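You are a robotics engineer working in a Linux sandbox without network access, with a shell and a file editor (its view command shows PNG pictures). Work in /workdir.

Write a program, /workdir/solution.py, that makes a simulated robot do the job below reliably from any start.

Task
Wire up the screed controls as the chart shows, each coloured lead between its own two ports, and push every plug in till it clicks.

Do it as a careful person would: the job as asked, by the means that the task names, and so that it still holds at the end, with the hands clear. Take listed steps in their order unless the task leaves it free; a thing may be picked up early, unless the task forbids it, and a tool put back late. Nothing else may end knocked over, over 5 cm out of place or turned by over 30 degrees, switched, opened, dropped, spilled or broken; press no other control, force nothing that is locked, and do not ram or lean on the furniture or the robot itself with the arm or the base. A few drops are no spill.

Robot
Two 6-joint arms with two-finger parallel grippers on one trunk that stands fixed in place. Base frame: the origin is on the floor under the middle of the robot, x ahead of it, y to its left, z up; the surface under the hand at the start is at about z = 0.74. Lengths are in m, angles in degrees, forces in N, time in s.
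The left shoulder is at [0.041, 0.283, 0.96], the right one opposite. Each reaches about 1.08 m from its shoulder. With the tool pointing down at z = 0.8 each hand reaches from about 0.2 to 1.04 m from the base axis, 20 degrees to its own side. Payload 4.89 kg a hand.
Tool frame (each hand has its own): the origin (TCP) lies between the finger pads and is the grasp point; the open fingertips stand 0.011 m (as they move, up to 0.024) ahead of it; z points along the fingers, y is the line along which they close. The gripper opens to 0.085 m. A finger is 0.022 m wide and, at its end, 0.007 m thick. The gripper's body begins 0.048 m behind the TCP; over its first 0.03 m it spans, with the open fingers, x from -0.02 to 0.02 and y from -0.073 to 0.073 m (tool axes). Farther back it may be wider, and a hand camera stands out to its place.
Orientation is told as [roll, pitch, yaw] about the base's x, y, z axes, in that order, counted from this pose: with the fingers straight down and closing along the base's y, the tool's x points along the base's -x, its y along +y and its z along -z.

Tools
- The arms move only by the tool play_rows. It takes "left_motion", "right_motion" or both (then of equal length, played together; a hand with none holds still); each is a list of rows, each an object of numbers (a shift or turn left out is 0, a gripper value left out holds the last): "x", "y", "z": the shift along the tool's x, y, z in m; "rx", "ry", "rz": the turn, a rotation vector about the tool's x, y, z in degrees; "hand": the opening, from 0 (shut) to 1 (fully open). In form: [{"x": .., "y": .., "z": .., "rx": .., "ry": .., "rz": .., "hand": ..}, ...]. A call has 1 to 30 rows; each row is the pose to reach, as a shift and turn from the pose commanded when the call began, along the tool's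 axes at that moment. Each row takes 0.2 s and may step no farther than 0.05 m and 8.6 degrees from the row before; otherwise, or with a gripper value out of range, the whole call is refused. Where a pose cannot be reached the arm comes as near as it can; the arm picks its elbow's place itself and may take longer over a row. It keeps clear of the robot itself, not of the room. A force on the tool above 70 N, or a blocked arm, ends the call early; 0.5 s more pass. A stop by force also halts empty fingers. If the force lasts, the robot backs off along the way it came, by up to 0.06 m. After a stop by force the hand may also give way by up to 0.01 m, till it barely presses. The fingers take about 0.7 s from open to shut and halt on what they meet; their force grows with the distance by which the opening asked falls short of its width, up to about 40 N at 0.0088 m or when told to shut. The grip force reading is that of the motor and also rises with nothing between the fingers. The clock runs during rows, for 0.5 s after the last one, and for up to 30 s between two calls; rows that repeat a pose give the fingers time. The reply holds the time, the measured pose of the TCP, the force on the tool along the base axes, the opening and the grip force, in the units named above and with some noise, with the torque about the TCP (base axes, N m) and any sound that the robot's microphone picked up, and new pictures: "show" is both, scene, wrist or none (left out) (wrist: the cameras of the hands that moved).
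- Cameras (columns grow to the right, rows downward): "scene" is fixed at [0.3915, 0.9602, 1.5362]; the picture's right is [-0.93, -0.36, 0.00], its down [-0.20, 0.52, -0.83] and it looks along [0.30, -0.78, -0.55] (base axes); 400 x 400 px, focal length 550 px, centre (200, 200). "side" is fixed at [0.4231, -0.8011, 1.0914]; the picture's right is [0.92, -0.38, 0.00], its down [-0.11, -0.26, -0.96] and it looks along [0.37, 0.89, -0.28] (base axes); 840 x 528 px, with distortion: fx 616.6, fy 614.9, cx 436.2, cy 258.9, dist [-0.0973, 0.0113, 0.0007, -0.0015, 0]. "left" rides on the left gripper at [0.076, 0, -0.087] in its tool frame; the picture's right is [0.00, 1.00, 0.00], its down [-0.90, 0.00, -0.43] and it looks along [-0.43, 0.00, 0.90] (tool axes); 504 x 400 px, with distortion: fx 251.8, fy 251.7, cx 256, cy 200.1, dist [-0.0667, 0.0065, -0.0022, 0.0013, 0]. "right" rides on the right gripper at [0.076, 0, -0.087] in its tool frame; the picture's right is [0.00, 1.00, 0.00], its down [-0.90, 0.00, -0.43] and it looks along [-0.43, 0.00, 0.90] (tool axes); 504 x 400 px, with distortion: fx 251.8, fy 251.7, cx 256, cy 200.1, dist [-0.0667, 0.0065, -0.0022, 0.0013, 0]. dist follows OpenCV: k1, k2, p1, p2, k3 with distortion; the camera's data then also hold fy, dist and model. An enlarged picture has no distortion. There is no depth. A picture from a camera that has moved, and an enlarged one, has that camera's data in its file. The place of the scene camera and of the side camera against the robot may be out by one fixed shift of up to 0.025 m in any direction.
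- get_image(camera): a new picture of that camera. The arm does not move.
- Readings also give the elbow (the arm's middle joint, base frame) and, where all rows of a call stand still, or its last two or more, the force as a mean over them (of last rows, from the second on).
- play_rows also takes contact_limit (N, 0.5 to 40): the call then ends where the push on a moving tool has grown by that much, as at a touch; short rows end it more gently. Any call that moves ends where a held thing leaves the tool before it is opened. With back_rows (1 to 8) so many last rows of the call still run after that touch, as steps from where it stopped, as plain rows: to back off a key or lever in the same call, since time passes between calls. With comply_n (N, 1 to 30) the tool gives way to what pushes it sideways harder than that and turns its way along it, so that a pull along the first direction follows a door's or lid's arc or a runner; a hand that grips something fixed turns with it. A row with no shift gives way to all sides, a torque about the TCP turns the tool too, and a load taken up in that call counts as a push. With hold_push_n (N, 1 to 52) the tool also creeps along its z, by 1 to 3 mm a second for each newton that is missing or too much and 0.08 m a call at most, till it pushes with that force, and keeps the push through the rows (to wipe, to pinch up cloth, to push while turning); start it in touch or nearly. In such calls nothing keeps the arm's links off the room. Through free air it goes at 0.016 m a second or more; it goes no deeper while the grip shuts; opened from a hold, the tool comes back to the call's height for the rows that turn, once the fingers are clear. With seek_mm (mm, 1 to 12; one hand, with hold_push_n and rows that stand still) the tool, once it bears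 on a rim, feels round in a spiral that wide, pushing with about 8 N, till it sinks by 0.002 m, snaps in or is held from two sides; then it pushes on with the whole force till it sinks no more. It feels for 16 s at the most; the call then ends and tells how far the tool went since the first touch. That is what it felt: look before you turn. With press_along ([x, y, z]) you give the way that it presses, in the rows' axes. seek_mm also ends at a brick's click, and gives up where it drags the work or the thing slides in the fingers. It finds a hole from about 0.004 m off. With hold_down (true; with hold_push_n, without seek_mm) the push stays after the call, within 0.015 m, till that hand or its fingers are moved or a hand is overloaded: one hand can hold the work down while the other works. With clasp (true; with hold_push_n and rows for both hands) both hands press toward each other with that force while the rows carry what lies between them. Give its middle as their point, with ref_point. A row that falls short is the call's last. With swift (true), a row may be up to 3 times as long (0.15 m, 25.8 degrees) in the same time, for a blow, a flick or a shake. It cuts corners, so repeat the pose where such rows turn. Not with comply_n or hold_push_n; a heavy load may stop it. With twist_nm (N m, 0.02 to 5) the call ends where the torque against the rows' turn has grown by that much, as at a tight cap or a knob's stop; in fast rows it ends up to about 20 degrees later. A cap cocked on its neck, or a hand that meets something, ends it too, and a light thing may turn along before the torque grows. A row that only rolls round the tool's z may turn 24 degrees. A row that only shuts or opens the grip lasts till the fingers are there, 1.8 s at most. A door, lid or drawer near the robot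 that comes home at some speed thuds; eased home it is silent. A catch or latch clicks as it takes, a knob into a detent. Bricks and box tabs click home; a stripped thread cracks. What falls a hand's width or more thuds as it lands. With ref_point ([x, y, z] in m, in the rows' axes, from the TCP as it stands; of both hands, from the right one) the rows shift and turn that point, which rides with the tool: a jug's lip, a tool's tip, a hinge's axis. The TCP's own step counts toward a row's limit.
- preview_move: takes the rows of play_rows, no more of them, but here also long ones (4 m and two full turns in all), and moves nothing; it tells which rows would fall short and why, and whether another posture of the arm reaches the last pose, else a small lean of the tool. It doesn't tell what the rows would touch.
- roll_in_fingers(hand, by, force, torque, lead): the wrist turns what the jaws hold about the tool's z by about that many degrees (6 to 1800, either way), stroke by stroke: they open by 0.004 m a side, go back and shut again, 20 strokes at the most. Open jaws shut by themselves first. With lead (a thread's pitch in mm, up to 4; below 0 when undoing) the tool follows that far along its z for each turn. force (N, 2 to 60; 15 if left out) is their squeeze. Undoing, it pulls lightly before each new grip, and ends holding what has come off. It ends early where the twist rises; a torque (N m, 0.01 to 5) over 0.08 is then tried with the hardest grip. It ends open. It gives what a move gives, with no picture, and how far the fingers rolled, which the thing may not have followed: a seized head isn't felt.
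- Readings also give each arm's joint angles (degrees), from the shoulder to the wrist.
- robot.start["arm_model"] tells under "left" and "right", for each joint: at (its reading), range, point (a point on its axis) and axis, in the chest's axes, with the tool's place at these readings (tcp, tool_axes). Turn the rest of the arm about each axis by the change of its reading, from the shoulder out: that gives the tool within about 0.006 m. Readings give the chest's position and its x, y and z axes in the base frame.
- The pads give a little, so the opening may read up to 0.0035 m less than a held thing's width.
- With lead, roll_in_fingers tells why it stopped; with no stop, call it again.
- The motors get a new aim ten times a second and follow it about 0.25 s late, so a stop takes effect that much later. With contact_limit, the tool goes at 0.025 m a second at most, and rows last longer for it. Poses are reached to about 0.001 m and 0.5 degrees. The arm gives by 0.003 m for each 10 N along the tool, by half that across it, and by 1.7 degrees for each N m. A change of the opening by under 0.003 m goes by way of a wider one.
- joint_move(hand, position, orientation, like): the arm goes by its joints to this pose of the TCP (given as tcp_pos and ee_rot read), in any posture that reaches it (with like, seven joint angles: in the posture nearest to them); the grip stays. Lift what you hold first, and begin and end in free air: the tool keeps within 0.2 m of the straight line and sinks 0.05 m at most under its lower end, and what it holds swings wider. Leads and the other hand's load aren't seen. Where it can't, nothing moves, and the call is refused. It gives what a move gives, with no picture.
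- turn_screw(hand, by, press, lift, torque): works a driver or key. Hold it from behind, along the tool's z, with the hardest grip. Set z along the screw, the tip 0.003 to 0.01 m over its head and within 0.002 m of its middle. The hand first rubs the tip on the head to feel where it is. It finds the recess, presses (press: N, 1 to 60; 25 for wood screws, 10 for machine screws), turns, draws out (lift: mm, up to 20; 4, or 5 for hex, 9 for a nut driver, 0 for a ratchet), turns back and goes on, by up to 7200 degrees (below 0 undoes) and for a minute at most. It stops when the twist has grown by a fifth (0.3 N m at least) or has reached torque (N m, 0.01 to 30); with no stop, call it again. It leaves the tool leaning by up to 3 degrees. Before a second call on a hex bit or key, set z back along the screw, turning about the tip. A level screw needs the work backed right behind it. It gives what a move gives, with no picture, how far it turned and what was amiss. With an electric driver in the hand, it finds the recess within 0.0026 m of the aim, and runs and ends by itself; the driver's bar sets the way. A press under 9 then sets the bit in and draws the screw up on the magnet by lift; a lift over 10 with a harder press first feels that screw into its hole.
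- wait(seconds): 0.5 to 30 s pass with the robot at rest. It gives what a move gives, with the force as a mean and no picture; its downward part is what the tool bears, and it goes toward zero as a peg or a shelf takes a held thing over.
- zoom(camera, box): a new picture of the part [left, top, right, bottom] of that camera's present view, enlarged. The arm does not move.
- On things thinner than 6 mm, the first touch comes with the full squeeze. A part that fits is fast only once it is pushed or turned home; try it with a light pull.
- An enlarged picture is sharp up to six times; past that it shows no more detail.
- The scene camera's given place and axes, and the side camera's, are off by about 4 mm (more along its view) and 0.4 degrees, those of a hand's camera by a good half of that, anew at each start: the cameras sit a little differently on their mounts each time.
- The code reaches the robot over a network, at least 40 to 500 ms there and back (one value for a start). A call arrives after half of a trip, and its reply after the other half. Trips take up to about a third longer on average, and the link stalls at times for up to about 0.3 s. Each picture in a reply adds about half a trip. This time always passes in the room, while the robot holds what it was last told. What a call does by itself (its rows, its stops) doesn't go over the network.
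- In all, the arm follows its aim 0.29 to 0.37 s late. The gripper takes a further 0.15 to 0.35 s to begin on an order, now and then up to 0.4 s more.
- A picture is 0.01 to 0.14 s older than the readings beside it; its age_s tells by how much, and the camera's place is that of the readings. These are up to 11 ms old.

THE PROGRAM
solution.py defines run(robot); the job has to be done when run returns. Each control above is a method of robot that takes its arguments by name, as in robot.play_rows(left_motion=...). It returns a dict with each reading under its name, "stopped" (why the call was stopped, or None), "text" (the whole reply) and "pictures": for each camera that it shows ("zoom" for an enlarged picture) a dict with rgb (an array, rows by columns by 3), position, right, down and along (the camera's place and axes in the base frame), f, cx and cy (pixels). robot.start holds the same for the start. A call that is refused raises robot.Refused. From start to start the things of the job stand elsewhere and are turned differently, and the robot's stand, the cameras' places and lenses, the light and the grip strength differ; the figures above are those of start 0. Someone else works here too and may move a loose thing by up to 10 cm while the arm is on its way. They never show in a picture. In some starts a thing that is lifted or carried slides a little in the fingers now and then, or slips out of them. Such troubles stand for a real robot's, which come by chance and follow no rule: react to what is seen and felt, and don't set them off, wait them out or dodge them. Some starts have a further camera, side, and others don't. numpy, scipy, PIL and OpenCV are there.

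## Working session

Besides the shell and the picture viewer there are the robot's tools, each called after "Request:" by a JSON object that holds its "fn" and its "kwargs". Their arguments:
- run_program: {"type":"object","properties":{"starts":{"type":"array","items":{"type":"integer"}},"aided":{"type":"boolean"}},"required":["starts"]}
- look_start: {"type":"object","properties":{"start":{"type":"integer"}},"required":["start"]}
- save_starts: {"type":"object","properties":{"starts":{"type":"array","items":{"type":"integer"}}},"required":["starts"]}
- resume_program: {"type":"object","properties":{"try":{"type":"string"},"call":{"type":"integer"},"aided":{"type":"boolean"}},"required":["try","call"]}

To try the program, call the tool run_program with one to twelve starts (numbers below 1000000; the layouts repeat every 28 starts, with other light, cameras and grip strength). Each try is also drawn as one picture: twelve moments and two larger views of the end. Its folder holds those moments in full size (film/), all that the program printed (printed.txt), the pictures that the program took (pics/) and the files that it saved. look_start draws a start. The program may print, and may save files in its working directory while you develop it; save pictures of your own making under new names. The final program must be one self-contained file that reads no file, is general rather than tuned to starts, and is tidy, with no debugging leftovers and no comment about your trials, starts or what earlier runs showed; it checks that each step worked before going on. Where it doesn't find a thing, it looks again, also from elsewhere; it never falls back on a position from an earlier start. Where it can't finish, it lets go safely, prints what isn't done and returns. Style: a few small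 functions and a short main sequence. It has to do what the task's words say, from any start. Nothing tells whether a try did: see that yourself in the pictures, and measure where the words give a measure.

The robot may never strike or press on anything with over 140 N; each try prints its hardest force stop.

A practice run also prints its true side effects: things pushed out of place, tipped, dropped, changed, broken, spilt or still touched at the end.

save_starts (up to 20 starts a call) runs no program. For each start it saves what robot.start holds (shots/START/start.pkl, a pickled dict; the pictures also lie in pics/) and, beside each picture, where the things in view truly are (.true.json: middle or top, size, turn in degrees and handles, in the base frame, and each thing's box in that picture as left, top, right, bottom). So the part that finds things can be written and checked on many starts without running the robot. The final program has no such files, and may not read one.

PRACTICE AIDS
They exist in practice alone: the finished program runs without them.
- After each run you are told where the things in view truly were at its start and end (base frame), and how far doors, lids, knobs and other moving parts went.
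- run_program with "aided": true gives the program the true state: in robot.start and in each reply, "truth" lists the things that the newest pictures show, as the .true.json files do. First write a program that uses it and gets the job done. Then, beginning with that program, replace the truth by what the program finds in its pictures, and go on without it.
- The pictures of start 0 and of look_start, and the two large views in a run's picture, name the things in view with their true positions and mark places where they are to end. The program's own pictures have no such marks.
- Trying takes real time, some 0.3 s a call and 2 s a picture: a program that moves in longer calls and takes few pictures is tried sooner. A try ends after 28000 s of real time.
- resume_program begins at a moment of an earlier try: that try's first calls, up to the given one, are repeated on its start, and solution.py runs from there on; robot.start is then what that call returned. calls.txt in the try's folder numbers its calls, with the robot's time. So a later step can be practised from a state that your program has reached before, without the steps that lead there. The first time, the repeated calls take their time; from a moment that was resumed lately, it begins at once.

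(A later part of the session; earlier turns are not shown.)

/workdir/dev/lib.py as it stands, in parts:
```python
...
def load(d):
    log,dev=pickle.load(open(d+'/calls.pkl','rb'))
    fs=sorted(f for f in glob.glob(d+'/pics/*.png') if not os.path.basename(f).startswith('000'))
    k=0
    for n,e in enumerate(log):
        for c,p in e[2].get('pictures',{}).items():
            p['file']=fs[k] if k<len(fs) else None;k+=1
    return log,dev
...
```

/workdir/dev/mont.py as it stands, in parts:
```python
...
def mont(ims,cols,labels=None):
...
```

```bash
cd /workdir && cat src/5_hands.py src/6_plan.py
```

```text
# ---------------------------------------------------------------- handling a plug

@dataclass
class Grasp:
    """Where the fingers come down round a plug."""
    along: float = -0.003
    across: float = 0.0
    opening: float = 0.030
    gap: float = 0.0015     # between fingertips and bench

    def pose(self, bench, plug, lean):
        axes = tool_pose(np.zeros(3), plug.yaw, lean).axes
        spot = plug.point(self.along) + self.across * plug.axes[:, 1]
        tip_height = bench.top + self.gap + FINGER_HALF_WIDTH * abs(np.sin(np.radians(lean)))
        return Pose(spot + axes[:, 2] * ((tip_height - spot[2]) / axes[2, 2] - FINGERTIP), axes)


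@dataclass
class Hold:
    """A plug in a hand: where its middle is in the tool's axes, and how the tool leans over it."""
    hand: str
    colour: str
    middle: np.ndarray
    lean: float

    def pose_for(self, plug):
        """The tool's pose that puts the held plug at the place of this one."""
        axes = tool_pose(np.zeros(3), plug.yaw, self.lean).axes
        return Pose(plug.middle - axes @ self.middle, axes)

    def plug_at(self, pose):
        yaw = np.degrees(np.arctan2(-pose.axes[0, 1], pose.axes[1, 1]))
        return Plug(self.colour, pose.position + pose.axes @ self.middle, yaw)


def hold_of(hand, pose, plug, lean):
    """The hold that shutting the fingers in this pose gives; they centre the plug."""
    return Hold(hand, plug.colour, (plug.middle - pose.position) @ pose.axes * [1, 0, 1], lean)


def way_to_carry(rig, bench, plug, goal):
    """The hand, and its least lean, that can both pick the plug up and bring it to the goal; or None."""
    for lean in LEANS:
        for hand in sorted(SIDE, key=lambda h: -SIDE[h] * (plug.middle[1] + goal.middle[1])):
            pose = Grasp().pose(bench, plug, lean)
            end = hold_of(hand, pose, plug, lean).pose_for(goal).shifted(0.008 * goal.axes[:, 0])
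            if rig.reaches(hand, pose.shifted(HOVER * UP)) and rig.reaches(hand, end):
                return hand, lean
    return None


def approach(rig, bench, hand, pose):
    """Bring a hand, half open, to a pose over the bench while the other one makes room."""
    other, = set(SIDE) - {hand}
    aside = lookout(bench, other, np.array([-0.11, SIDE[other] * 0.22, 0]))
    rig.move({hand: [pose], other: [aside]}, opening=0.05)


def look_closely(rig, bench, hand, plug, lean):
    """Hover over a plug till it is seen where it was expected; gives it, and the picture."""
    steps = np.arange(-0.05, 0.05, MAP_STEP)
    for _ in range(3):
        approach(rig, bench, hand, Grasp().pose(bench, plug, lean).shifted(HOVER * UP))
        view = rig.zoom(hand, box_around(plug.middle, [0.05, 0.05, 0]))
        points = grid(plug.middle, AHEAD, steps, LEFT, steps)
        seen = find_plugs(plug.colour, view.cover(points)[plug.colour] * (bench.clearance(points) > 0.002), points)
        if not seen:
            break
        before, plug = plug, min(seen, key=lambda p: np.linalg.norm(p.middle - plug.middle))
        if np.linalg.norm(plug.middle - before.middle) < 0.012 and abs(turn_between(before.yaw, plug.yaw)) < 20:
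            return plug, view
    raise Setback(f"the {plug.colour} plug is not where it was seen")


def plan_grasp(bench, scene, plug, leads):
    """The best way to put the fingers down round a plug amid the leads, and its cost: 1 or more means no way."""
    bodies = [p.point(np.linspace(-0.010, 0.012, 5)) for p in scene.loose if np.linalg.norm(p.middle - plug.middle) > 0.012]
    body_u, body_v = plug.local(np.concatenate(bodies + [np.full((1, 3), 9.0)]))
    raised = [bench.seat(port).point(np.linspace(-0.035, 0.012, 8)) for port in scene.seated]
    raised_u, raised_v = plug.local(np.concatenate(raised + [np.full((1, 3), 9.0)]))
    own_u, own_v = plug.local(leads[plug.colour])
    u, v = plug.local(np.concatenate([leads[plug.colour][(abs(own_v) > 0.0105) | (own_u > 0.018)]]
                                     + [lead for colour, lead in leads.items() if colour != plug.colour]))
    lying_across = np.sum((abs(v) < 0.005) & (u > BODY_REAR) & (u < BODY_FRONT + 0.003))

    def cost(g):
        def distance(us, vs, thickness):
            outside = [abs(us - g.along) - FINGER_HALF_WIDTH, abs(vs - g.across) - g.opening / 2 - thickness]
            return np.hypot(*np.maximum(outside, 0))

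        corners = [plug.point(g.along + a) + (g.across + b * (g.opening / 2 + 0.028)) * plug.axes[:, 1]
                   for a in (-0.013, 0.013) for b in (-1, 1)]
        swept = np.sum(distance(u, v, 0.007) < 0.0015)
        return (abs(g.along + 0.003) * 15 + abs(g.across) * 15 + (0.030 - g.opening) * 12 + lying_across / 25
                + (swept / 12 if g.gap < 0.004 else 0.4 + swept / 1000)
                + 250 * max(0, PLUG_RADIUS - distance(body_u, body_v, 0.007).min())
                + 40 * max(0, PLUG_RADIUS - distance(body_u, body_v, 0.014).min())
                + 500 * max(0, PLUG_RADIUS + 0.002 - distance(raised_u, raised_v, 0.016).min())
                + 500 * max(0, 0.002 - bench.clearance(np.array(corners)).min()))

    options = [Grasp(along, k * (opening - 0.019) / 2, opening, gap) for along in (-0.003, -0.007, -0.011)
               for opening in (0.030, 0.025, 0.021) for k in (0, -1, 1) for gap in (0.0015, 0.005)]
    best = min(options, key=cost)
    return best, cost(best)


def come_down(rig, hand, pose, opening):
    """Lower the fingers gently to a pose; gives how far short of it they were stopped."""
    rig.move({hand: [pose.shifted(0.05 * UP)]}, opening=opening)
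    rig.settle(hand, pose.shifted(0.05 * UP))
    if not rig.move({hand: [pose]}, stride=0.01, contact_limit=3.5):
        return rig.pose(hand).position[2] - pose.position[2]
    rig.settle(hand, pose)
    return 0.0


def check_hold(rig, hold):
    """Look between the fingers; gives the hold with any slide of the plug taken in."""
    plug = hold.plug_at(rig.pose(hold.hand))
    view = rig.zoom(hold.hand, box_around(plug.middle, [0.028, 0.02, 0.005]))
    slide = slide_of(view, plug)
    DBG("hold", rig, hold, slide)
    if slide is None or not 0.012 < rig.reading[hold.hand + "_width"] < 0.0165:
        raise Setback(f"the {hold.colour} plug is not in the fingers")
    cover = view.cover(crown(plug, np.linspace(BODY_REAR, BODY_FRONT - 0.002, 20) + slide))
    if sum(part.mean() for colour, part in cover.items() if colour != hold.colour) > 0.15:
        raise Setback(f"another lead lies across the {hold.colour} plug")
    return hold_of(hold.hand, rig.pose(hold.hand), replace(plug, middle=plug.point(slide)), hold.lean)


def take(rig, bench, scene, plug, hand, lean):
    """Grip a plug's body from above."""
    plug, view = look_closely(rig, bench, hand, plug, lean)
    steps = np.arange(-0.04, 0.04, MAP_STEP)
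    points = grid(plug.middle - 0.004 * UP, AHEAD, steps, LEFT, steps)
    leads = {colour: points[(part > 0.5) & (bench.clearance(points) > 0.002)] for colour, part in view.cover(points).items()}
    grasp, cost = plan_grasp(bench, scene, plug, leads)
    DBG("grasp", rig, plug, grasp, cost)
    if cost >= 1:
        raise Setback(f"there is no room for the fingers at the {plug.colour} plug")
    short = come_down(rig, hand, grasp.pose(bench, plug, lean), grasp.opening)
    if short + grasp.gap > 0.0058:
        raise Setback(f"something is in the way at the {plug.colour} plug")
    hold = hold_of(hand, rig.pose(hand), plug, lean)
    rig.grip(hand, 0)
    return check_hold(rig, hold)


def carry(rig, bench, hold, goal, partner=None):
    """Take the held plug to above a goal, high enough for its cable to sweep nothing; tells whether it got there."""
    start = hold.plug_at(rig.pose(hold.hand))
    clear = start.middle - max(0, 0.033 - bench.clearance(start.middle)) * frame(bench.yaw)[:, 0]
    course = [replace(start, middle=clear + 0.005 * UP)]
    for share in np.linspace(0, 1, 5):
        middle = clear + share * (goal.middle - clear)
        slack = max(0, EASY_SPAN ** 2 - distance_to(middle, partner.middle) ** 2) ** 0.5 if partner else 0
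        middle[2] = bench.top + PLUG_RADIUS + np.clip(slack * (share < 1), LOW, HIGH)
        course.append(Plug(hold.colour, middle, start.yaw + share * turn_between(start.yaw, goal.yaw)))
    return rig.move({hold.hand: [hold.pose_for(plug) for plug in course]}, contact_limit=SNAG)


def put_down(rig, hold, place):
    rig.move({hold.hand: [hold.pose_for(place).shifted(0.0005 * UP)]}, stride=0.01, contact_limit=3.5)


def let_go(rig, hand):
    """Open the fingers a little and draw them straight up."""
    rig.aim[hand] = rig.pose(hand)
    if rig.reading[hand + "_width"] < 0.018:
        rig.grip(hand, 0.026)
    rig.move({hand: [rig.aim[hand].shifted(0.06 * UP)]}, stride=0.02, contact_limit=SNAG)


def push_home(rig, hold, seat):
    """Push the plug in along its port's axis, feeling for the hole if need be; tells whether it clicked."""
    hand, home, inward = hold.hand, hold.pose_for(seat), seat.axes[:, 0]

    def missing():
        return (home.position - rig.pose(hand).position) @ inward

    def clicked():
        return [sound for sound in rig.sounds if sound in ("snap", "click", "pop")][-1:] in (["snap"], ["click"])

    rig.sounds.clear()
    rig.move({hand: [home.shifted(0.007 * inward)]}, stride=0.002, contact_limit=17)
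    DBG("push", rig, hold, missing())
    if not clicked() and missing() > 0.004:
        rig.play({hand: [{}] * 3}, hold_push_n=20, seek_mm=8, press_along=(inward @ rig.aim[hand].axes).tolist())
        DBG("seek", rig, hold, missing())
    if not clicked() and missing() < 0.007:
        rig.aim[hand] = rig.pose(hand)
        rig.move({hand: [rig.aim[hand].shifted((max(missing(), 0) + 0.010) * inward)]}, stride=0.002, contact_limit=26)
        DBG("harder", rig, hold, missing())
    return clicked()


def holds_fast(rig, hand, inward):
    """Draw the tool back till it pulls lightly on the plug; tells whether the plug stayed."""
    start = rig.pose(hand).position
    for _ in range(4):
        rig.play({hand: [{}] * 3})
        lacking = 3 - np.dot(rig.reading[hand + "_mean force"], inward)
        if lacking < 1:
            break
        rig.move({hand: [rig.aim[hand].shifted(-min(lacking / 3500, 0.006) * inward)]}, stride=0.003)
    DBG("ease", rig, hand, lacking, (start - rig.pose(hand).position) @ inward)
    return (start - rig.pose(hand).position) @ inward < 0.002 and "pop" not in rig.sounds


def before(seat):
    """A plug lined up with a port, a little way off."""
    return replace(seat, middle=seat.point(COLLAR_FRONT - PIN_TIP - 0.012))


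def plug_in(rig, hold, seat):
    """Seat the held plug, which is above its place before the port, and try it with a light pull."""
    hand = hold.hand
    if not rig.move({hand: [hold.pose_for(before(seat))]}, contact_limit=SNAG):
        raise Setback(f"the {hold.colour} plug cannot be brought to its port")
    for _ in range(2):
        hold = check_hold(rig, hold)
        if not -0.014 < hold.middle[0] < 0.004:
            raise Setback(f"the {hold.colour} plug has slid in the fingers")
        rig.settle(hand, hold.pose_for(before(seat)))
        if push_home(rig, hold, seat) and holds_fast(rig, hand, seat.axes[:, 0]):
            return
        rig.aim[hand] = rig.pose(hand)
        rig.move({hand: [rig.aim[hand].shifted(-0.02 * seat.axes[:, 0])]}, stride=0.004)
    raise Setback(f"the {hold.colour} plug did not click")


def free_stretch(rig, bench, scene, view, course):
    """The first spot of a cable's course at which a hand has room to grip it, that hand, and its distance along."""
    options = []
    for k, spot in enumerate(course[3:], 3):
        across = np.arange(-0.022, 0.0221, MAP_STEP)
        cover = view.cover(grid(spot.middle, spot.axes[:, 0], np.arange(-0.014, 0.0141, MAP_STEP), spot.axes[:, 1], across))
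        own = cover[spot.colour][:, abs(across) < 0.007].sum()
        raised = [bench.seat(port).point(np.linspace(-0.04, 0, 5)) for port in scene.seated]
        way = way_to_carry(rig, bench, spot, spot)
        if way and own > 60 and 0.045 < bench.clearance(spot.middle) < BENCH_DEPTH and distance_to(spot.middle, raised) > 0.036:
            options.append((sum(part.sum() for part in cover.values()) - own + 2 * k, k, way))
    if not options:
        raise Setback(f"the {course[0].colour} lead cannot be gripped")
    _, k, way = min(options)
    return course[k], way, 0.005 * k


def draw_out(rig, bench, scene, plug, find_place, far_end=False):
    """Grip a plug's cable and lay that plug, or the one at the far end, in an open place."""
    hand = "left" if plug.middle[1] > 0 else "right"
    approach(rig, bench, hand, tool_pose([lookout(bench, hand).position[0], plug.middle[1], bench.top + 0.24]))
    rig.grip(hand, FULL_OPENING)
    view = rig.look(hand)
    course = follow_cable(view, plug)
    if far_end:
        course = [replace(spot, yaw=turn_between(180, spot.yaw)) for spot in reversed(course)]
    spot, (hand, lean), length = free_stretch(rig, bench, scene, view, course)
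    DBG("draw", rig, plug.colour, len(course), spot.middle.round(3), round(spot.yaw), length)
    pose = Grasp(along=0, gap=0.0005).pose(bench, spot, lean)
    approach(rig, bench, hand, pose.shifted(HOVER * UP))
    if come_down(rig, hand, pose, 0.022) > 0.005 or not 0.002 < rig.grip(hand, 0) < 0.0065:
        raise Setback(f"the {plug.colour} cable is not in the fingers")
    hold, place = hold_of(hand, pose, spot, lean), find_place(hand)
    hanging = (min(length, 0.1) + 0.075) * UP
    pulled = replace(spot, middle=spot.point(-0.03) + 0.03 * UP)
    path = [pulled, replace(pulled, middle=spot.point(-0.04) + hanging), replace(place, middle=place.point(-0.03) + hanging)]
    rig.move({hand: [hold.pose_for(waypoint) for waypoint in path]}, contact_limit=SNAG)
    put_down(rig, hold, replace(place, middle=place.point(PLUG_TAIL - min(length, 0.1))))


# ---------------------------------------------------------------- what to do next

def loose_plugs(scene, colour):
    return [plug for plug in scene.loose if plug.colour == colour]


def partner_of(bench, scene, plug):
    """The plug at the other end of the lead, or None if it is not in sight."""
    seats = [bench.seat(port) for port in bench.ports_of(plug.colour) if port in scene.seated]
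    return next((other for other in seats + loose_plugs(scene, plug.colour) if other is not plug), None)


def under_loop(bench, colour, points):
    """How many of the points lie where this lead will hang once both its plugs are in."""
    left, right = bench.ports[bench.ports_of(colour), 1]
    return np.sum((bench.clearance(points) < LOOP_DEPTH) & (points[:, 1] < left + 0.025) & (points[:, 1] > right - 0.025))


def next_lead(bench, scene, unfinished):
    """The lead to move now, and whether it can go to its ports or must first make way for others."""
    above = {c: {upper for upper, lower in scene.stacked if lower == c} for c in unfinished}
    hinder = {c: above[c] | {o for o in unfinished - {c} if under_loop(bench, c, scene.leads[o]) > 40} for c in unfinished}

    def effort(colour):
        plugs, home = loose_plugs(scene, colour), bench.ports[bench.ports_of(colour), 1].mean()
        return sum((bench.clearance(p.middle) < LOOP_DEPTH + 0.005) + abs(p.middle[1] - home) for p in plugs)

    def to_park(waiting, lying):
        ready = {c for c in waiting if not hinder[c] & lying}
        if ready or not waiting:
            return to_park(waiting - ready, lying - ready) if ready else []
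        uppermost = [c for c in sorted(lying) if not above[c] & lying] or sorted(lying)
        return min(([c] + to_park(waiting, lying - {c}) for c in uppermost), key=lambda cs: sum(map(effort, cs)))

    begun = [c for c in sorted(unfinished) if scene.seated & set(bench.ports_of(c))]
    ready = begun or [c for c in sorted(unfinished) if not hinder[c] & unfinished]
    return (min(ready, key=effort), True) if ready else (to_park(unfinished, unfinished)[0], False)


def parking_places(rig, bench, scene, colour):
    """Places for a lead's two plugs near the front edge, beyond all loops and clear of the other loose leads."""
    done = [c for c in COLOURS if set(bench.ports_of(c)) <= scene.seated]
    others = scene.all_but(colour, *done)
    taken = others[bench.clearance(others) > LOOP_DEPTH - 0.02, 1]
    plugs = sorted(loose_plugs(scene, colour), key=lambda p: -p.middle[1])
    home = bench.ports[bench.ports_of(colour), 1].mean()

    def places(y):
        return [bench.place(colour, y + side, LOOP_DEPTH + 0.023) for side in (0.033, -0.033)]

    def cost(y):
        moves = [np.linalg.norm(plug.middle - place.middle) for plug, place in zip(plugs, places(y))]
        return (40 * max(0, 0.062 - abs(taken - y).min(initial=1)) + sum(move + 0.2 * (move > 0.02) for move in moves)
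                + 3 * max(0, max(moves) - 0.25) + 0.7 * abs(y - home))

    for y in sorted(bench.ports[:, 1].mean() + np.arange(-0.55, 0.55, 0.005), key=cost):
        if all(way_to_carry(rig, bench, plug, place) for plug, place in zip(plugs, places(y))):
            return places(y)
    raise Setback(f"the {colour} lead cannot be moved out of the way")


def open_place(rig, bench, scene, colour, near, hand):
    """An open place on the bench, near a point, at which this hand can lay a plug down."""
    others = cKDTree(np.r_[scene.all_but(colour)[:, :2], [[9, 9]]])
    raised = [bench.seat(port).point(np.arange(-0.12, 0, 0.01)) for port in scene.seated]

    def cost(place):
        room = others.query(place.point(np.linspace(-0.05, 0.025, 6))[:, :2])[0].min()
        return distance_to(near, place.middle) - 8 * min(room, 0.03) - 8 * min(distance_to(place.middle, raised), 0.04)

    places = [bench.place(colour, near[1] + y, clearance) for y in np.arange(-0.2, 0.21, 0.01) for clearance in (0.09, 0.12, 0.15, 0.18)]
    return min(places, key=lambda place: cost(place) + (not rig.reaches(hand, Grasp().pose(bench, place, 0))))


def move_cost(bench, scene, plug, goal, goals):
    """How awkward it is to take this plug to this one of its lead's goals now."""
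    crowding = plan_grasp(bench, scene, plug, scene.leads)[1]
    cost = 2 * crowding if crowding < 1 else 5
    partner = partner_of(bench, scene, plug)
    if partner and len(goals) == 2:
        on_left = plug.middle[1] > partner.middle[1]
        cost += 3 * (on_left != (goal is goals[0])) + 2 * (on_left != (goal.middle[1] > partner.middle[1]))
        cost += 2 * (distance_to(partner.middle, goal.point(np.arange(-0.14, 0.03, 0.01))) < 0.03)
        cost += 8 * max(0, distance_to(partner.middle, goal.middle) - EASY_SPAN)
    return cost


def move_plug(rig, bench, scene, plug, goal, into_port):
    """Take a plug to a goal. Whatever goes wrong, it is laid down before the fingers open."""
    way = way_to_carry(rig, bench, plug, goal)
    if not way:
        raise Setback(f"the {plug.colour} plug is out of reach")
    hold = take(rig, bench, scene, plug, *way)
    retreat = plug
    try:
        if not carry(rig, bench, hold, before(goal) if into_port else goal, partner_of(bench, scene, plug)):
            raise Setback(f"the {plug.colour} lead was caught or lost on the way")
        retreat = open_place(rig, bench, scene, plug.colour, goal.middle, hold.hand)
        (plug_in if into_port else put_down)(rig, hold, goal)
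    except Setback:
        if rig.reading[hold.hand + "_width"] > 0.002:
            carry(rig, bench, hold, retreat)
            put_down(rig, hold, replace(retreat, middle=np.r_[hold.plug_at(rig.pose(hold.hand)).middle[:2], retreat.middle[2]]))
        raise


def advance(rig, bench, scene, failures):
    """Make the one move that helps most; gives the port if it seated a plug."""
    colour, ready = next_lead(bench, scene, {c for port, c in enumerate(bench.wiring) if port not in scene.seated})
    ports = [port for port in bench.ports_of(colour) if port not in scene.seated]
    plugs, seats = loose_plugs(scene, colour), [bench.seat(port) for port in ports]

    def recover(plug, far_end=False):
        near = min(seats, key=lambda seat: distance_to(plug.middle, seat.middle)) if ready else plug
        draw_out(rig, bench, scene, plug, lambda hand: open_place(rig, bench, scene, colour, near.point(-0.1 * ready), hand), far_end)

    if len(plugs) < len(ports):
        known = plugs + [bench.seat(port) for port in bench.ports_of(colour) if port in scene.seated]
        if not known:
            raise Setback(f"the {colour} lead is not in sight")
        return recover(known[0], far_end=True)
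    ready = ready and any(way_to_carry(rig, bench, plug, seat) for plug, seat in zip(sorted(plugs, key=lambda p: -p.middle[1]), seats))
    goals = seats if ready else parking_places(rig, bench, scene, colour)
    moves = [(plug, goal) for plug in plugs for goal in goals if way_to_carry(rig, bench, plug, goal)
             and all(np.linalg.norm(plug.middle - g.middle) > 0.02 and np.linalg.norm(p.middle - goal.middle) > 0.02
                     for g in goals for p in plugs) or ready and way_to_carry(rig, bench, plug, goal)]
    if not moves:
        raise Setback(f"the {colour} lead cannot be moved")

    def failed(plug):
        return sum(distance_to(plug.middle, place) < 0.012 for place in failures)

    plug, goal = min(moves, key=lambda move: move_cost(bench, scene, *move, goals) + 2 * failed(move[0]))
    DBG("step", rig, scene, plug, goal.middle.round(3), ready, sorted(u[0] + ">" + l[0] for u, l in scene.stacked))
    tries = failed(plug) + (plan_grasp(bench, scene, plug, scene.leads)[1] >= 1)
    failures.append(plug.middle)
    if tries >= 2 and tries % 2 == 0:
        return recover(plug)
    move_plug(rig, bench, scene, plug, goal, ready)
    failures.pop()
    return next(port for port, seat in zip(ports, seats) if seat is goal) if ready else None


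def wire_up(rig, bench, seated):
    """Move plug after plug, noting the ports that are done in seated."""
    failures = []
    for _ in range(MAX_STEPS):
        for shift in ([0, 0, 0], [-0.04, 0.09, -0.03], [0, -0.09, 0.03]):
            scene = overlook(rig, bench, seated, np.array(shift))
            if len(scene.loose) + len(scene.seated) == PORT_COUNT:
                break
        seated &= scene.seated
        if len(seated) == PORT_COUNT:
            return
        try:
            seated |= {advance(rig, bench, scene, failures)} - {None}
        except Setback as setback:
            DBG("setback", rig, setback)
        for hand in SIDE:
            if rig.aim[hand].position[2] < bench.top + 0.2:
                let_go(rig, hand)


def run(robot):
    rig, seated = Rig(robot), set()
    bench = find_ports(rig)
    rig.move({hand: [lookout(bench, hand)] for hand in SIDE})
    measure_wood(rig, bench)
    bench.wiring = find_wiring(rig, bench)
    DBG("bench", rig, bench)
    wire_up(rig, bench, seated)
    print("seated", len(seated))
```

```bash
cd /workdir && cat dev/build.sh dev/shimhead.py dev/shim.py dev/lib.py dev/sum.py dev/maps.py dev/x_lift.py; ls shots | head -40; nproc
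```

```text
cd /workdir; cat src/1_head.py dev/shimhead.py src/[2-8]_*.py dev/shim.py > solution.py; python3 -c "import solution"
DEV = {"events": []}
def DBG(tag, rig, *a):
    r = rig.reading
    def f(x): return np.array2string(np.array(x) * 1e3, precision=1, suppress_small=True, separator=",").replace(" ", "")
    def true_near(colour, p):
        T = [t for t in (DEV.get("truth") or []) if t["name"] == colour + " plug"]
        return min(T, key=lambda t: np.linalg.norm(t["centre"] - p)) if T else None
    s = ""
    if tag == "bench":
        DEV["bench"] = (a[0].ports, a[0].wiring, rig.mount, rig.wood)
        DEV["base"] = rig.base
        s = f"{''.join(c[0] for c in a[0].wiring)} top {a[0].top:.4f} yaw {a[0].yaw:.2f} p0 {f(a[0].ports[0])}"
    elif tag == "step":
        sc, plug, port = a[:3]
        s = f"{plug.colour} {f(plug.middle[:2])} yaw {plug.yaw:.0f} sc {plug.score:.2f} -> {f(port[:2])} | {len(sc.loose)}+{''.join(map(str, sorted(sc.seated)))} {'SEAT' if a[3] else 'park'} {' '.join(a[4])}"
    elif tag == "grasp":
        plug, g, cost = a
        t = true_near(plug.colour, plug.middle)
        s = f"{f([g.along, g.across, g.opening, g.gap])} cost {cost:.2f} sc {plug.score:.2f}"
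        if t: s += f" err {f((plug.middle - t['centre']) @ plug.axes)} yaw {(plug.yaw - t['yaw']) % 180 - 90:.0f} tilt {t['tilt']}"
    elif tag == "hold":
        hold, slide = a
        plug = hold.plug_at(rig.pose(hold.hand))
        t = true_near(plug.colour, plug.middle)
        s = f"{hold.hand[0]} lean {hold.lean} w {r[hold.hand + '_width']} slide {None if slide is None else round(slide * 1e3, 1)}"
        if t: s += f" true {f((t['centre'] - plug.middle) @ plug.axes)} tilt {t['tilt']}"
    elif tag in ("push", "seek", "harder"):
        s = f"missing {a[1] * 1e3:.1f} {rig.sounds} F {r[a[0].hand + '_force']} rot {r[a[0].hand + '_ee_rot']} {(r['stopped'] or '')[30:75]}"
    elif tag == "before":
        return
    else:
        s = " ".join(str(round(x, 4)) if isinstance(x, float) else str(x) for x in a)
    line = f"{DEV.get('n')} t{r['clock']} {tag} {s}"
    DEV["events"].append(line)
    with open("events.txt", "a") as o: o.write(line + "\n")


# ======== dev shim
_run = run
def run(robot):
    import pickle, traceback
    log = []
    class Proxy:
        start = robot.start
        Refused = robot.Refused
        def __getattr__(self, name):
            def call(**kw):
                r = getattr(robot, name)(**kw)
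                import inspect
                who = [f.function for f in inspect.stack(0)[1:6]]
                log.append((name, kw, {k: (v if k != "pictures" else {c: {a: b for a, b in p.items() if a != "rgb"} for c, p in v.items()}) for k, v in r.items()}, who))
                DEV["truth"] = r.get("truth") or DEV.get("truth")
                DEV["n"] = len(log)
                return r
            return call
    try:
        _run(Proxy())
    finally:
        pickle.dump((log, DEV), open("calls.pkl", "wb"))
import sys,pickle,glob,time,json,os
sys.path.insert(0,'/workdir/dev')
from mont import mont
exec(''.join(open(f).read() for f in sorted(glob.glob('/workdir/src/[1-8]_*.py'))))
X=np.array([1.,0,0]);Y=np.array([0,1.,0])
def load(d):
    log,dev=pickle.load(open(d+'/calls.pkl','rb'))
    fs=sorted(f for f in glob.glob(d+'/pics/*.png') if not os.path.basename(f).startswith('000'))
    k=0
    for n,e in enumerate(log):
        for c,p in e[2].get('pictures',{}).items():
            p['file']=fs[k] if k<len(fs) else None;k+=1
    return log,dev
def pic(e):
    p=dict(list(e[2]['pictures'].values())[0]);p['rgb']=cv2.imread(p['file'])[...,::-1];return p
def DBG(*a): pass
import sys,glob,re
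for a in sys.argv[1:]:
  for d in sorted(glob.glob(f'/workdir/runs/{a}*'),key=lambda d:int(d.split('start')[1])):
    try: L=open(d+'/events.txt').read().splitlines()
    except: print(d,'no events'); continue
    out=[]
    for l in L:
        w=l.split()
        if w[2]=='step': out.append(w[3][0].upper() if 'SEAT' in l else w[3][0])
        elif w[2]=='setback': out.append(f"[{w[0]}:{' '.join(w[3:])[-34:]}]")
        elif w[2] in('seek','harder','draw'): out.append(f"<{w[0]}:{w[2]}>")
    print(d.split('/')[-1],''.join(out))
# top-down mosaics of overlooks:  maps.py out run[:indices][@y0,y1] ...
from lib import *
def overlooks(d):
    log,dev=load(d)
    ports,wiring,mount,wood=dev['bench']
    out=[];cur={}
    for n,e in enumerate(log):
        if e[0]=='get_image' and 'overlook' in e[3]:
            h=e[1]['camera'];cur[h]=(e,h)
            if len(cur)==2: out.append((n+1,cur));cur={}
    class L:
        def __len__(s): return len(out)
        def __getitem__(s,k): return out[k][0],{h:View(pic(e),mount[h],wood[h]) for h,(e,_) in out[k][1].items()}
    return Bench(ports,wiring),L()
def mosaic(bench,views,step=0.0018,ys=(0.55,-0.5)):
    o=bench.ports.mean(0)+(PLUG_RADIUS-PORT_HEIGHT)*UP
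    pts=grid(o,-AHEAD,np.arange(-0.02,0.35,step),-LEFT,np.arange(-ys[0],-ys[1],step))
    div=np.mean([v.position[1] for v in views.values()])
    im=np.where((pts[...,1]>div)[...,None],views['left'].sample(pts),views['right'].sample(pts))
    return np.uint8(im[...,::-1]).copy()
if __name__=='__main__':
    ims=[];lab=[]
    for a in sys.argv[2:]:
        a,_,ys=a.partition('@'); ys=[float(v) for v in ys.split(',')] if ys else (0.55,-0.5)
        d,_,idx=a.partition(':')
        b,ov=overlooks('/workdir/runs/'+d)
        if '-' in idx[1:] and ',' not in idx: lo,hi=idx.split('-'); idx=','.join(map(str,range(int(lo),min(int(hi)+1,len(ov)))))
        for k in ([int(i) for i in idx.split(',')] if idx else range(len(ov))):
            n,v=ov[k]; ims.append(mosaic(b,v,ys=ys));lab.append(f"{d.split('start')[1]}#{k} c{n}")
    cv2.imwrite(sys.argv[1],mont(ims,max(1,1760//max(i.shape[1] for i in ims)),lab))

def run(robot):
    rig = Rig(robot)
    bench = Bench(np.array([[0.89, y, 0.776] for y in (0.375, -0.36)]))
    def truth(colour, tag):
        T = robot.get_image(camera="scene")["truth"]
        P = [t for t in T if t["name"] == colour + " plug"]
        L = [t for t in T if t["name"] == colour + " lead"]
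        with open("events.txt", "a") as o:
            o.write(f"{tag} tcp {rig.reading['left_tcp_pos']} w {rig.reading['left_width']} F {rig.reading['left_force']} " + " ".join(f"{list(p['centre'])} y{p['yaw']+90:.0f} t{p['tilt']}" for p in P) + f" lead {[list(l['centre']) for l in L]}\n")
        return P
    P = truth("yellow", "start")
    mid = np.add(P[0]["centre"], P[1]["centre"]) / 2
    yaw = P[0]["yaw"] + 90
    mode = int(round(robot.start["left_tcp_pos"][0] * 1e4)) % 2
    hand = "left"
    rig.move({"right": [tool_pose([0.55, -0.45, 1.0])]})
    if abs(yaw) < 5:
        spot = mid - 0.187 * frame(yaw)[:, 0]
        p = tool_pose([spot[0], spot[1], 0.74 + FINGERTIP + 0.0005], yaw + 90)
        come_down(rig, hand, p, 0.03)
        rig.grip(hand, 0)
        truth("yellow", "gripped")
        for h in (0.04, 0.08, 0.12, 0.16, 0.2):
            rig.move({hand: [p.shifted(h * UP)]}, stride=0.02)
            truth("yellow", f"up{h}")
        q = p.shifted([0, 0.2, 0])
        rig.move({hand: [q.shifted(0.2 * UP)]}, stride=0.02)
        truth("yellow", "over")
        for h in (0.12, 0.06, 0.001):
            rig.move({hand: [q.shifted(h * UP)]}, stride=0.02)
            truth("yellow", f"down{h}")
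        let_go(rig, hand)
        truth("yellow", "free")
        come_down(rig, hand, q, 0.03)
        rig.grip(hand, 0)
        rig.move({hand: [q.shifted(0.01 * UP)]}, stride=0.02)
        for k in (1, 2, 3):
            rig.move({hand: [q.shifted([0, -0.06 * k, 0.01])]}, stride=0.02)
            truth("yellow", f"drag{k}")
    else:
        plug = Plug("yellow", np.array(P[0]["centre"]), yaw)
        p = Grasp().pose(bench, plug, 0)
        come_down(rig, hand, p, 0.03)
        rig.grip(hand, 0)
        for h in (0.05, 0.1, 0.15, 0.2, 0.25, 0.3):
            rig.move({hand: [p.shifted(h * UP)]}, stride=0.02)
            truth("yellow", f"up{h}")
        q = tool_pose([0.78, p.position[1] + 0.2, p.position[2]])
        rig.move({hand: [q.shifted(0.3 * UP)]}, stride=0.02)
        truth("yellow", "over")
        for h in (0.2, 0.15, 0.1, 0.05, 0.001):
            rig.move({hand: [q.shifted(h * UP)]}, stride=0.02)
            truth("yellow", f"down{h}")
        let_go(rig, hand)
        truth("yellow", "free")
0
1
10
11
12
13
14
15
16
17
18
19
2
20
21
22
23
24
25
26
27
28
29
3
30
4
5
56
6
7
8
9
2
```

View /workdir/start0/pics/000_scene.png

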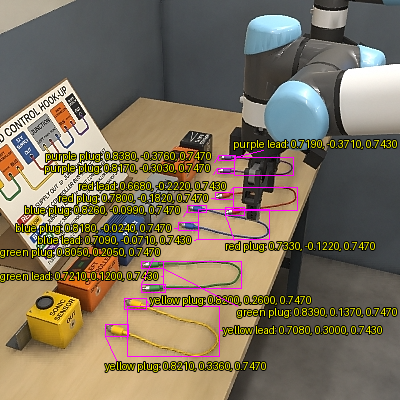

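```bash
cd /workdir && ls shots/0 shots/0/pics && python3 - <<'E'
import json,glob
print(json.dumps(json.load(open(glob.glob('shots/3/pics/*scene.true.json')[0])))[:1800])
E
cat dev/mont.py; cat runs/012_start7/events.txt | head -40
```

```text
shots/0:
pics
start.pkl

shots/0/pics:
000_left.json
000_left.png
000_left.true.json
000_right.json
000_right.png
000_right.true.json
000_scene.json
000_scene.png
000_scene.true.json
000_side.json
000_side.png
000_side.true.json
{"time_s": 0.0, "things": [{"name": "red lead", "centre": [0.626, -0.082, 0.743], "corners": [[0.561, -0.07, 0.742], [0.57, -0.125, 0.742], [0.723, -0.094, 0.747], [0.702, -0.021, 0.747]], "top_z": 0.747, "box": [204, 182, 265, 205]}, {"name": "red plug", "centre": [0.724, -0.015, 0.747], "size": [0.015, 0.015, 0.05], "yaw": -74.0, "tilt": 90, "foot_top_z": [0.74, 0.755], "box": [190, 202, 209, 209]}, {"name": "red plug", "centre": [0.745, -0.088, 0.747], "size": [0.015, 0.015, 0.05], "yaw": -74.0, "tilt": 90, "foot_top_z": [0.74, 0.755], "box": [186, 185, 204, 191]}, {"name": "yellow lead", "centre": [0.681, 0.369, 0.743], "corners": [[0.611, 0.392, 0.742], [0.731, 0.285, 0.747], [0.776, 0.347, 0.747], [0.646, 0.427, 0.742]], "top_z": 0.747, "box": [150, 301, 238, 379]}, {"name": "yellow plug", "centre": [0.795, 0.333, 0.747], "size": [0.015, 0.015, 0.05], "yaw": -126.0, "tilt": 90, "foot_top_z": [0.74, 0.755], "box": [134, 311, 152, 328]}, {"name": "yellow plug", "centre": [0.749, 0.272, 0.747], "size": [0.015, 0.015, 0.05], "yaw": -126.0, "tilt": 90, "foot_top_z": [0.74, 0.755], "box": [162, 288, 180, 303]}, {"name": "blue lead", "centre": [0.691, -0.019, 0.744], "corners": [[0.619, -0.01, 0.745], [0.631, -0.054, 0.746], [0.788, -0.038, 0.747], [0.771, 0.037, 0.747]], "top_z": 0.747, "box": [177, 196,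 243, 218]}, {"name": "blue plug", "centre": [0.794, 0.042, 0.747], "size": [0.015, 0.015, 0.05], "yaw": -78.0, "tilt": 90, "foot_top_z": [0.739, 0.756], "box": [159, 214, 179, 221]}, {"name": "blue plug", "centre": [0.81, -0.033, 0.747], "size": [0.015, 0.015, 0.05], "yaw": -78.0, "tilt": 90, "foot_top_z": [0.74, 0.755], "box": [159, 195, 177, 202]}, {"name": "green lead", "centre": [0.641, 0.086, 0.743], "corners": [[0.573, 0.085, 0.742], [0.591, 0.034, 0.742], [0.738,
import sys,cv2,numpy as np,os
def mont(ims,cols,labels=None):
    h=max(i.shape[0] for i in ims); w=max(i.shape[1] for i in ims)
    rows=(len(ims)+cols-1)//cols
    o=np.zeros((rows*h,cols*w,3),np.uint8)
    for k,i in enumerate(ims):
        i=i.copy()
        if labels: cv2.putText(i,str(labels[k]),(4,18),0,0.6,(0,255,255),2)
        o[k//cols*h:k//cols*h+i.shape[0],k%cols*w:k%cols*w+i.shape[1]]=i
    return o
if __name__=='__main__':
    out,cols=sys.argv[1],int(sys.argv[2])
    fs=sys.argv[3:]
    cv2.imwrite(out,mont([cv2.imread(f) for f in fs],cols,[os.path.basename(f)[:-4] for f in fs]))
14 t16.2 bench ggyryrbbpp top 0.7399 yaw -0.04 p0 [889.9,374.7,775.9]
17 t19.6 step purple [844.9,-300.4] yaw 30 sc 0.96 -> [874.,-360.] | 10+ SEAT r>b
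19 t23.9 grasp [-3.,0.,30.,1.5] cost 0.00 sc 1.00 err [1.3,0.4,0.4] yaw 0 tilt 90
28 t37.4 hold r lean 0 w 0.0149 slide -1.7 true [-0.8,0.,0.6] tilt 90
31 t51.0 hold r lean 0 w 0.0149 slide -0.1 true [0.,0.8,0.4] tilt 90
35 t59.1 push missing -0.1 ['snap'] F [-1.2, -0.6, 0.6] rot [0.2, 0.7, -0.2] : the force on the tool changed by as much as
40 t66.2 ease right 0.1403 0.0
45 t74.0 step purple [808.1,-231.5] yaw 36 sc 0.94 -> [874.,-260.] | 9+9 SEAT r>b
47 t78.2 grasp [-3.,0.,30.,1.5] cost 0.00 sc 0.97 err [0.7,0.7,-0.6] yaw 2 tilt 90
56 t91.4 hold r lean 0 w 0.0148 slide -1.1 true [-0.7,-0.5,0.7] tilt 90
59 t104.8 hold r lean 0 w 0.0148 slide -0.7 true [0.3,0.4,0.5] tilt 90
63 t112.8 push missing 0.4 ['snap'] F [-0.7, -0.6, -0.4] rot [0.1, 0.6, 0.0] : the force on the tool changed by as much as
66 t117.2 ease right -0.1399 0.0
71 t124.8 step green [749.8,136.6] yaw -14 sc 0.91 -> [662.,177.] | 8+89 park 
73 t128.9 grasp [-3.,0.,30.,1.5] cost 0.00 sc 0.96 err [2.7,0.2,0.4] yaw 0 tilt 90
83 t143.9 hold l lean 0 w 0.0148 slide -2.5 true [-2.,0.5,0.7] tilt 90
90 t167.2 step green [714.6,208.5] yaw -18 sc 0.90 -> [662.,243.] | 8+89 park r>b
92 t171.3 grasp [-3.,0.,30.,1.5] cost 0.00 sc 0.98 err [1.8,-0.5,-0.6] yaw 0 tilt 90
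100 t183.8 hold l lean 0 w 0.0149 slide -2.7 true [-2.5,-0.1,0.6] tilt 90
107 t206.1 step red [738.4,-15.3] yaw 24 sc 0.88 -> [662.,93.] | 8+89 park r>b
109 t210.6 grasp [-3.,-5.5,30.,1.5] cost 0.08 sc 0.95 err [1.7,0.4,-0.6] yaw -2 tilt 90
119 t224.9 hold l lean 0 w 0.0145 slide -2.3 true [-1.5,0.,0.8] tilt 90
126 t249.9 step red [767.1,-81.] yaw -6 sc 0.87 -> [662.,32.] | 8+89 park r>b
128 t254.2 grasp [-3.,0.,30.,5.] cost 0.51 sc 0.98 err [0.8,0.5,-0.6] yaw -1 tilt 90
135 t264.7 hold r lean 0 w 0.0145 slide -1.3 true [-0.6,-0.2,-0.4] tilt 90
142 t290.4 step blue [845.5,-31.6] yaw 21 sc 0.92 -> [874.,-200.] | 8+89 SEAT 
144 t294.8 grasp [-3.,0.,30.,1.5] cost 0.00 sc 0.97 err [1.2,0.5,-0.6] yaw 1 tilt 90
151 t305.7 hold r lean 0 w 0.0149 slide -1.5 true [-0.9,0.4,0.7] tilt 90
154 t322.9 hold r lean 0 w 0.0149 slide -0.3 true [0.6,-0.5,0.4] tilt 90
157 t329.8 push missing 0.1 ['snap'] F [-1.5, -0.8, -0.3] rot [0.1, 0.4, -0.2] : the force on the tool changed by as much as
162 t336.8 ease right 0.239 0.0001
167 t344.8 step blue [819.6,35.] yaw 54 sc 0.94 -> [875.,-111.] | 7+789 SEAT 
169 t349.4 grasp [-3.,0.,30.,1.5] cost 0.00 sc 0.98 err [1.7,1.1,-0.6] yaw -1 tilt 90
178 t362.7 hold r lean 0 w 0.0146 slide -2.9 true [-2.1,0.5,-0.6] tilt 90
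181 t379.3 hold r lean 0 w 0.0143 slide -0.1 true [1.3,0.2,-0.1] tilt 90
184 t385.9 push missing 1.1 ['snap'] F [-0.7, 1.0, -0.6] rot [0.1, -0.1, 0.2] : the force on the tool changed by as much as
189 t392.9 ease right -3.039 0.0001
194 t400.8 step red [660.6,32.] yaw 0 sc 0.93 -> [875.,-55.] | 6+6789 SEAT 
196 t405.3 grasp [-3.,0.,30.,1.5] cost 0.00 sc 0.99 err [0.6,-0.5,-0.6] yaw -2 tilt 90
203 t415.6 hold r lean 0 w 0.0147 slide -1.9 true [-1.5,0.2,0.3] tilt 91
```

```bash
cd /workdir && cat > dev/lay.py <<'E'
import json,glob,cv2,numpy as np,sys
sys.path.insert(0,'dev')
from mont import mont
C={'red':(40,40,220),'yellow':(0,200,230),'blue':(220,80,20),'green':(40,160,40),'purple':(170,40,150)}
ims=[]
for s in range(28):
    T={}
    for f in glob.glob(f'shots/{s}/pics/*.true.json'):
        for t in json.load(open(f))['things']: T[(t['name'],tuple(t['centre']))]=t
    im=np.full((190,440,3),235,np.uint8)
    k=400
    def px(p): return (int(220-p[1]*k),int((0.91-p[0])*k))
    cv2.line(im,px((0.58,1)),px((0.58,-1)),(0,0,0),1);cv2.line(im,px((0.89,1)),px((0.89,-1)),(0,0,0),1)
    names=set(n for n,_ in T)
    for c in C:
        P=[t for (n,_),t in T.items() if n==c+' plug']
        if len(P)!=2: continue
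        yaw=np.radians(P[0]['yaw']+90)
        d=np.array([np.cos(yaw),np.sin(yaw)]);n=np.array([-d[1],d[0]])
        L=[t for (n_,_),t in T.items() if n_==c+' lead']
        mid=(np.array(P[0]['centre'][:2])+P[1]['centre'][:2])/2
        if L and (np.array(L[0]['centre'][:2])-mid)@d>0: d=-d;n=-n
        pts=[mid+0.038*n]+[mid-0.149*d+0.038*(np.cos(a)*n-np.sin(a)*d) for a in np.linspace(0,np.pi,12)]+[mid-0.038*n]
        cv2.polylines(im,[np.array([px(p) for p in pts])],False,C[c],2)
        for p in P: cv2.line(im,px(p['centre'][:2]-0.02*d),px(p['centre'][:2]+0.02*d),C[c],6)
    ims.append(im)
print(names)
cv2.imwrite('dev/a.png',mont(ims,4,[str(i) for i in range(28)]))
E
python3 dev/lay.py
```

```text
{'blue plug', 'purple plug', 'yellow plug', 'red lead', 'green lead', 'yellow lead', 'purple lead', 'blue lead', 'green plug', 'red plug'}
```

View /workdir/dev/a.png

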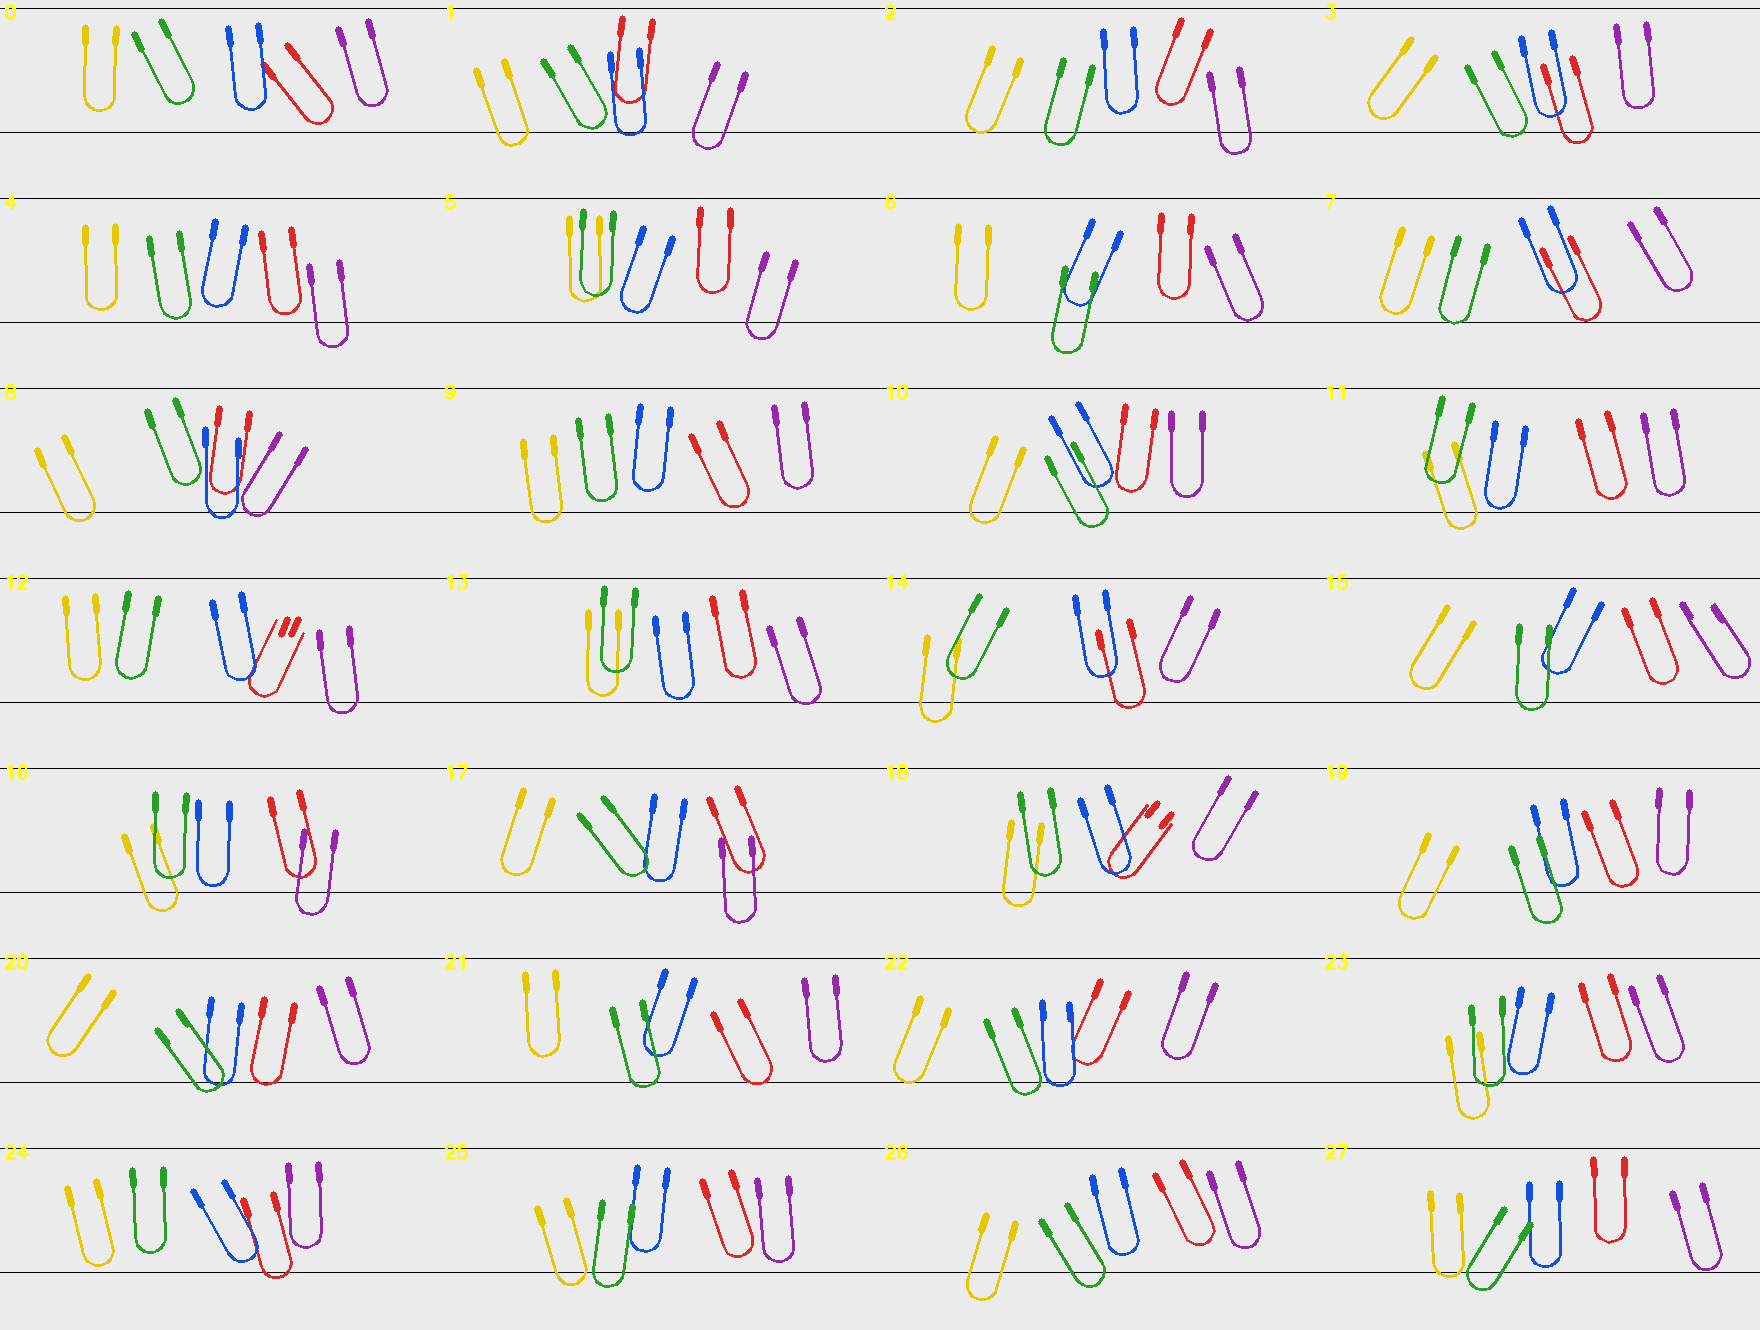

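```bash
cd /workdir && python3 dev/mont.py dev/a.png 3 shots/{6,14,19}/pics/000_left.png shots/{2,16,17}/pics/000_right.png
```

```text
(no output)
```

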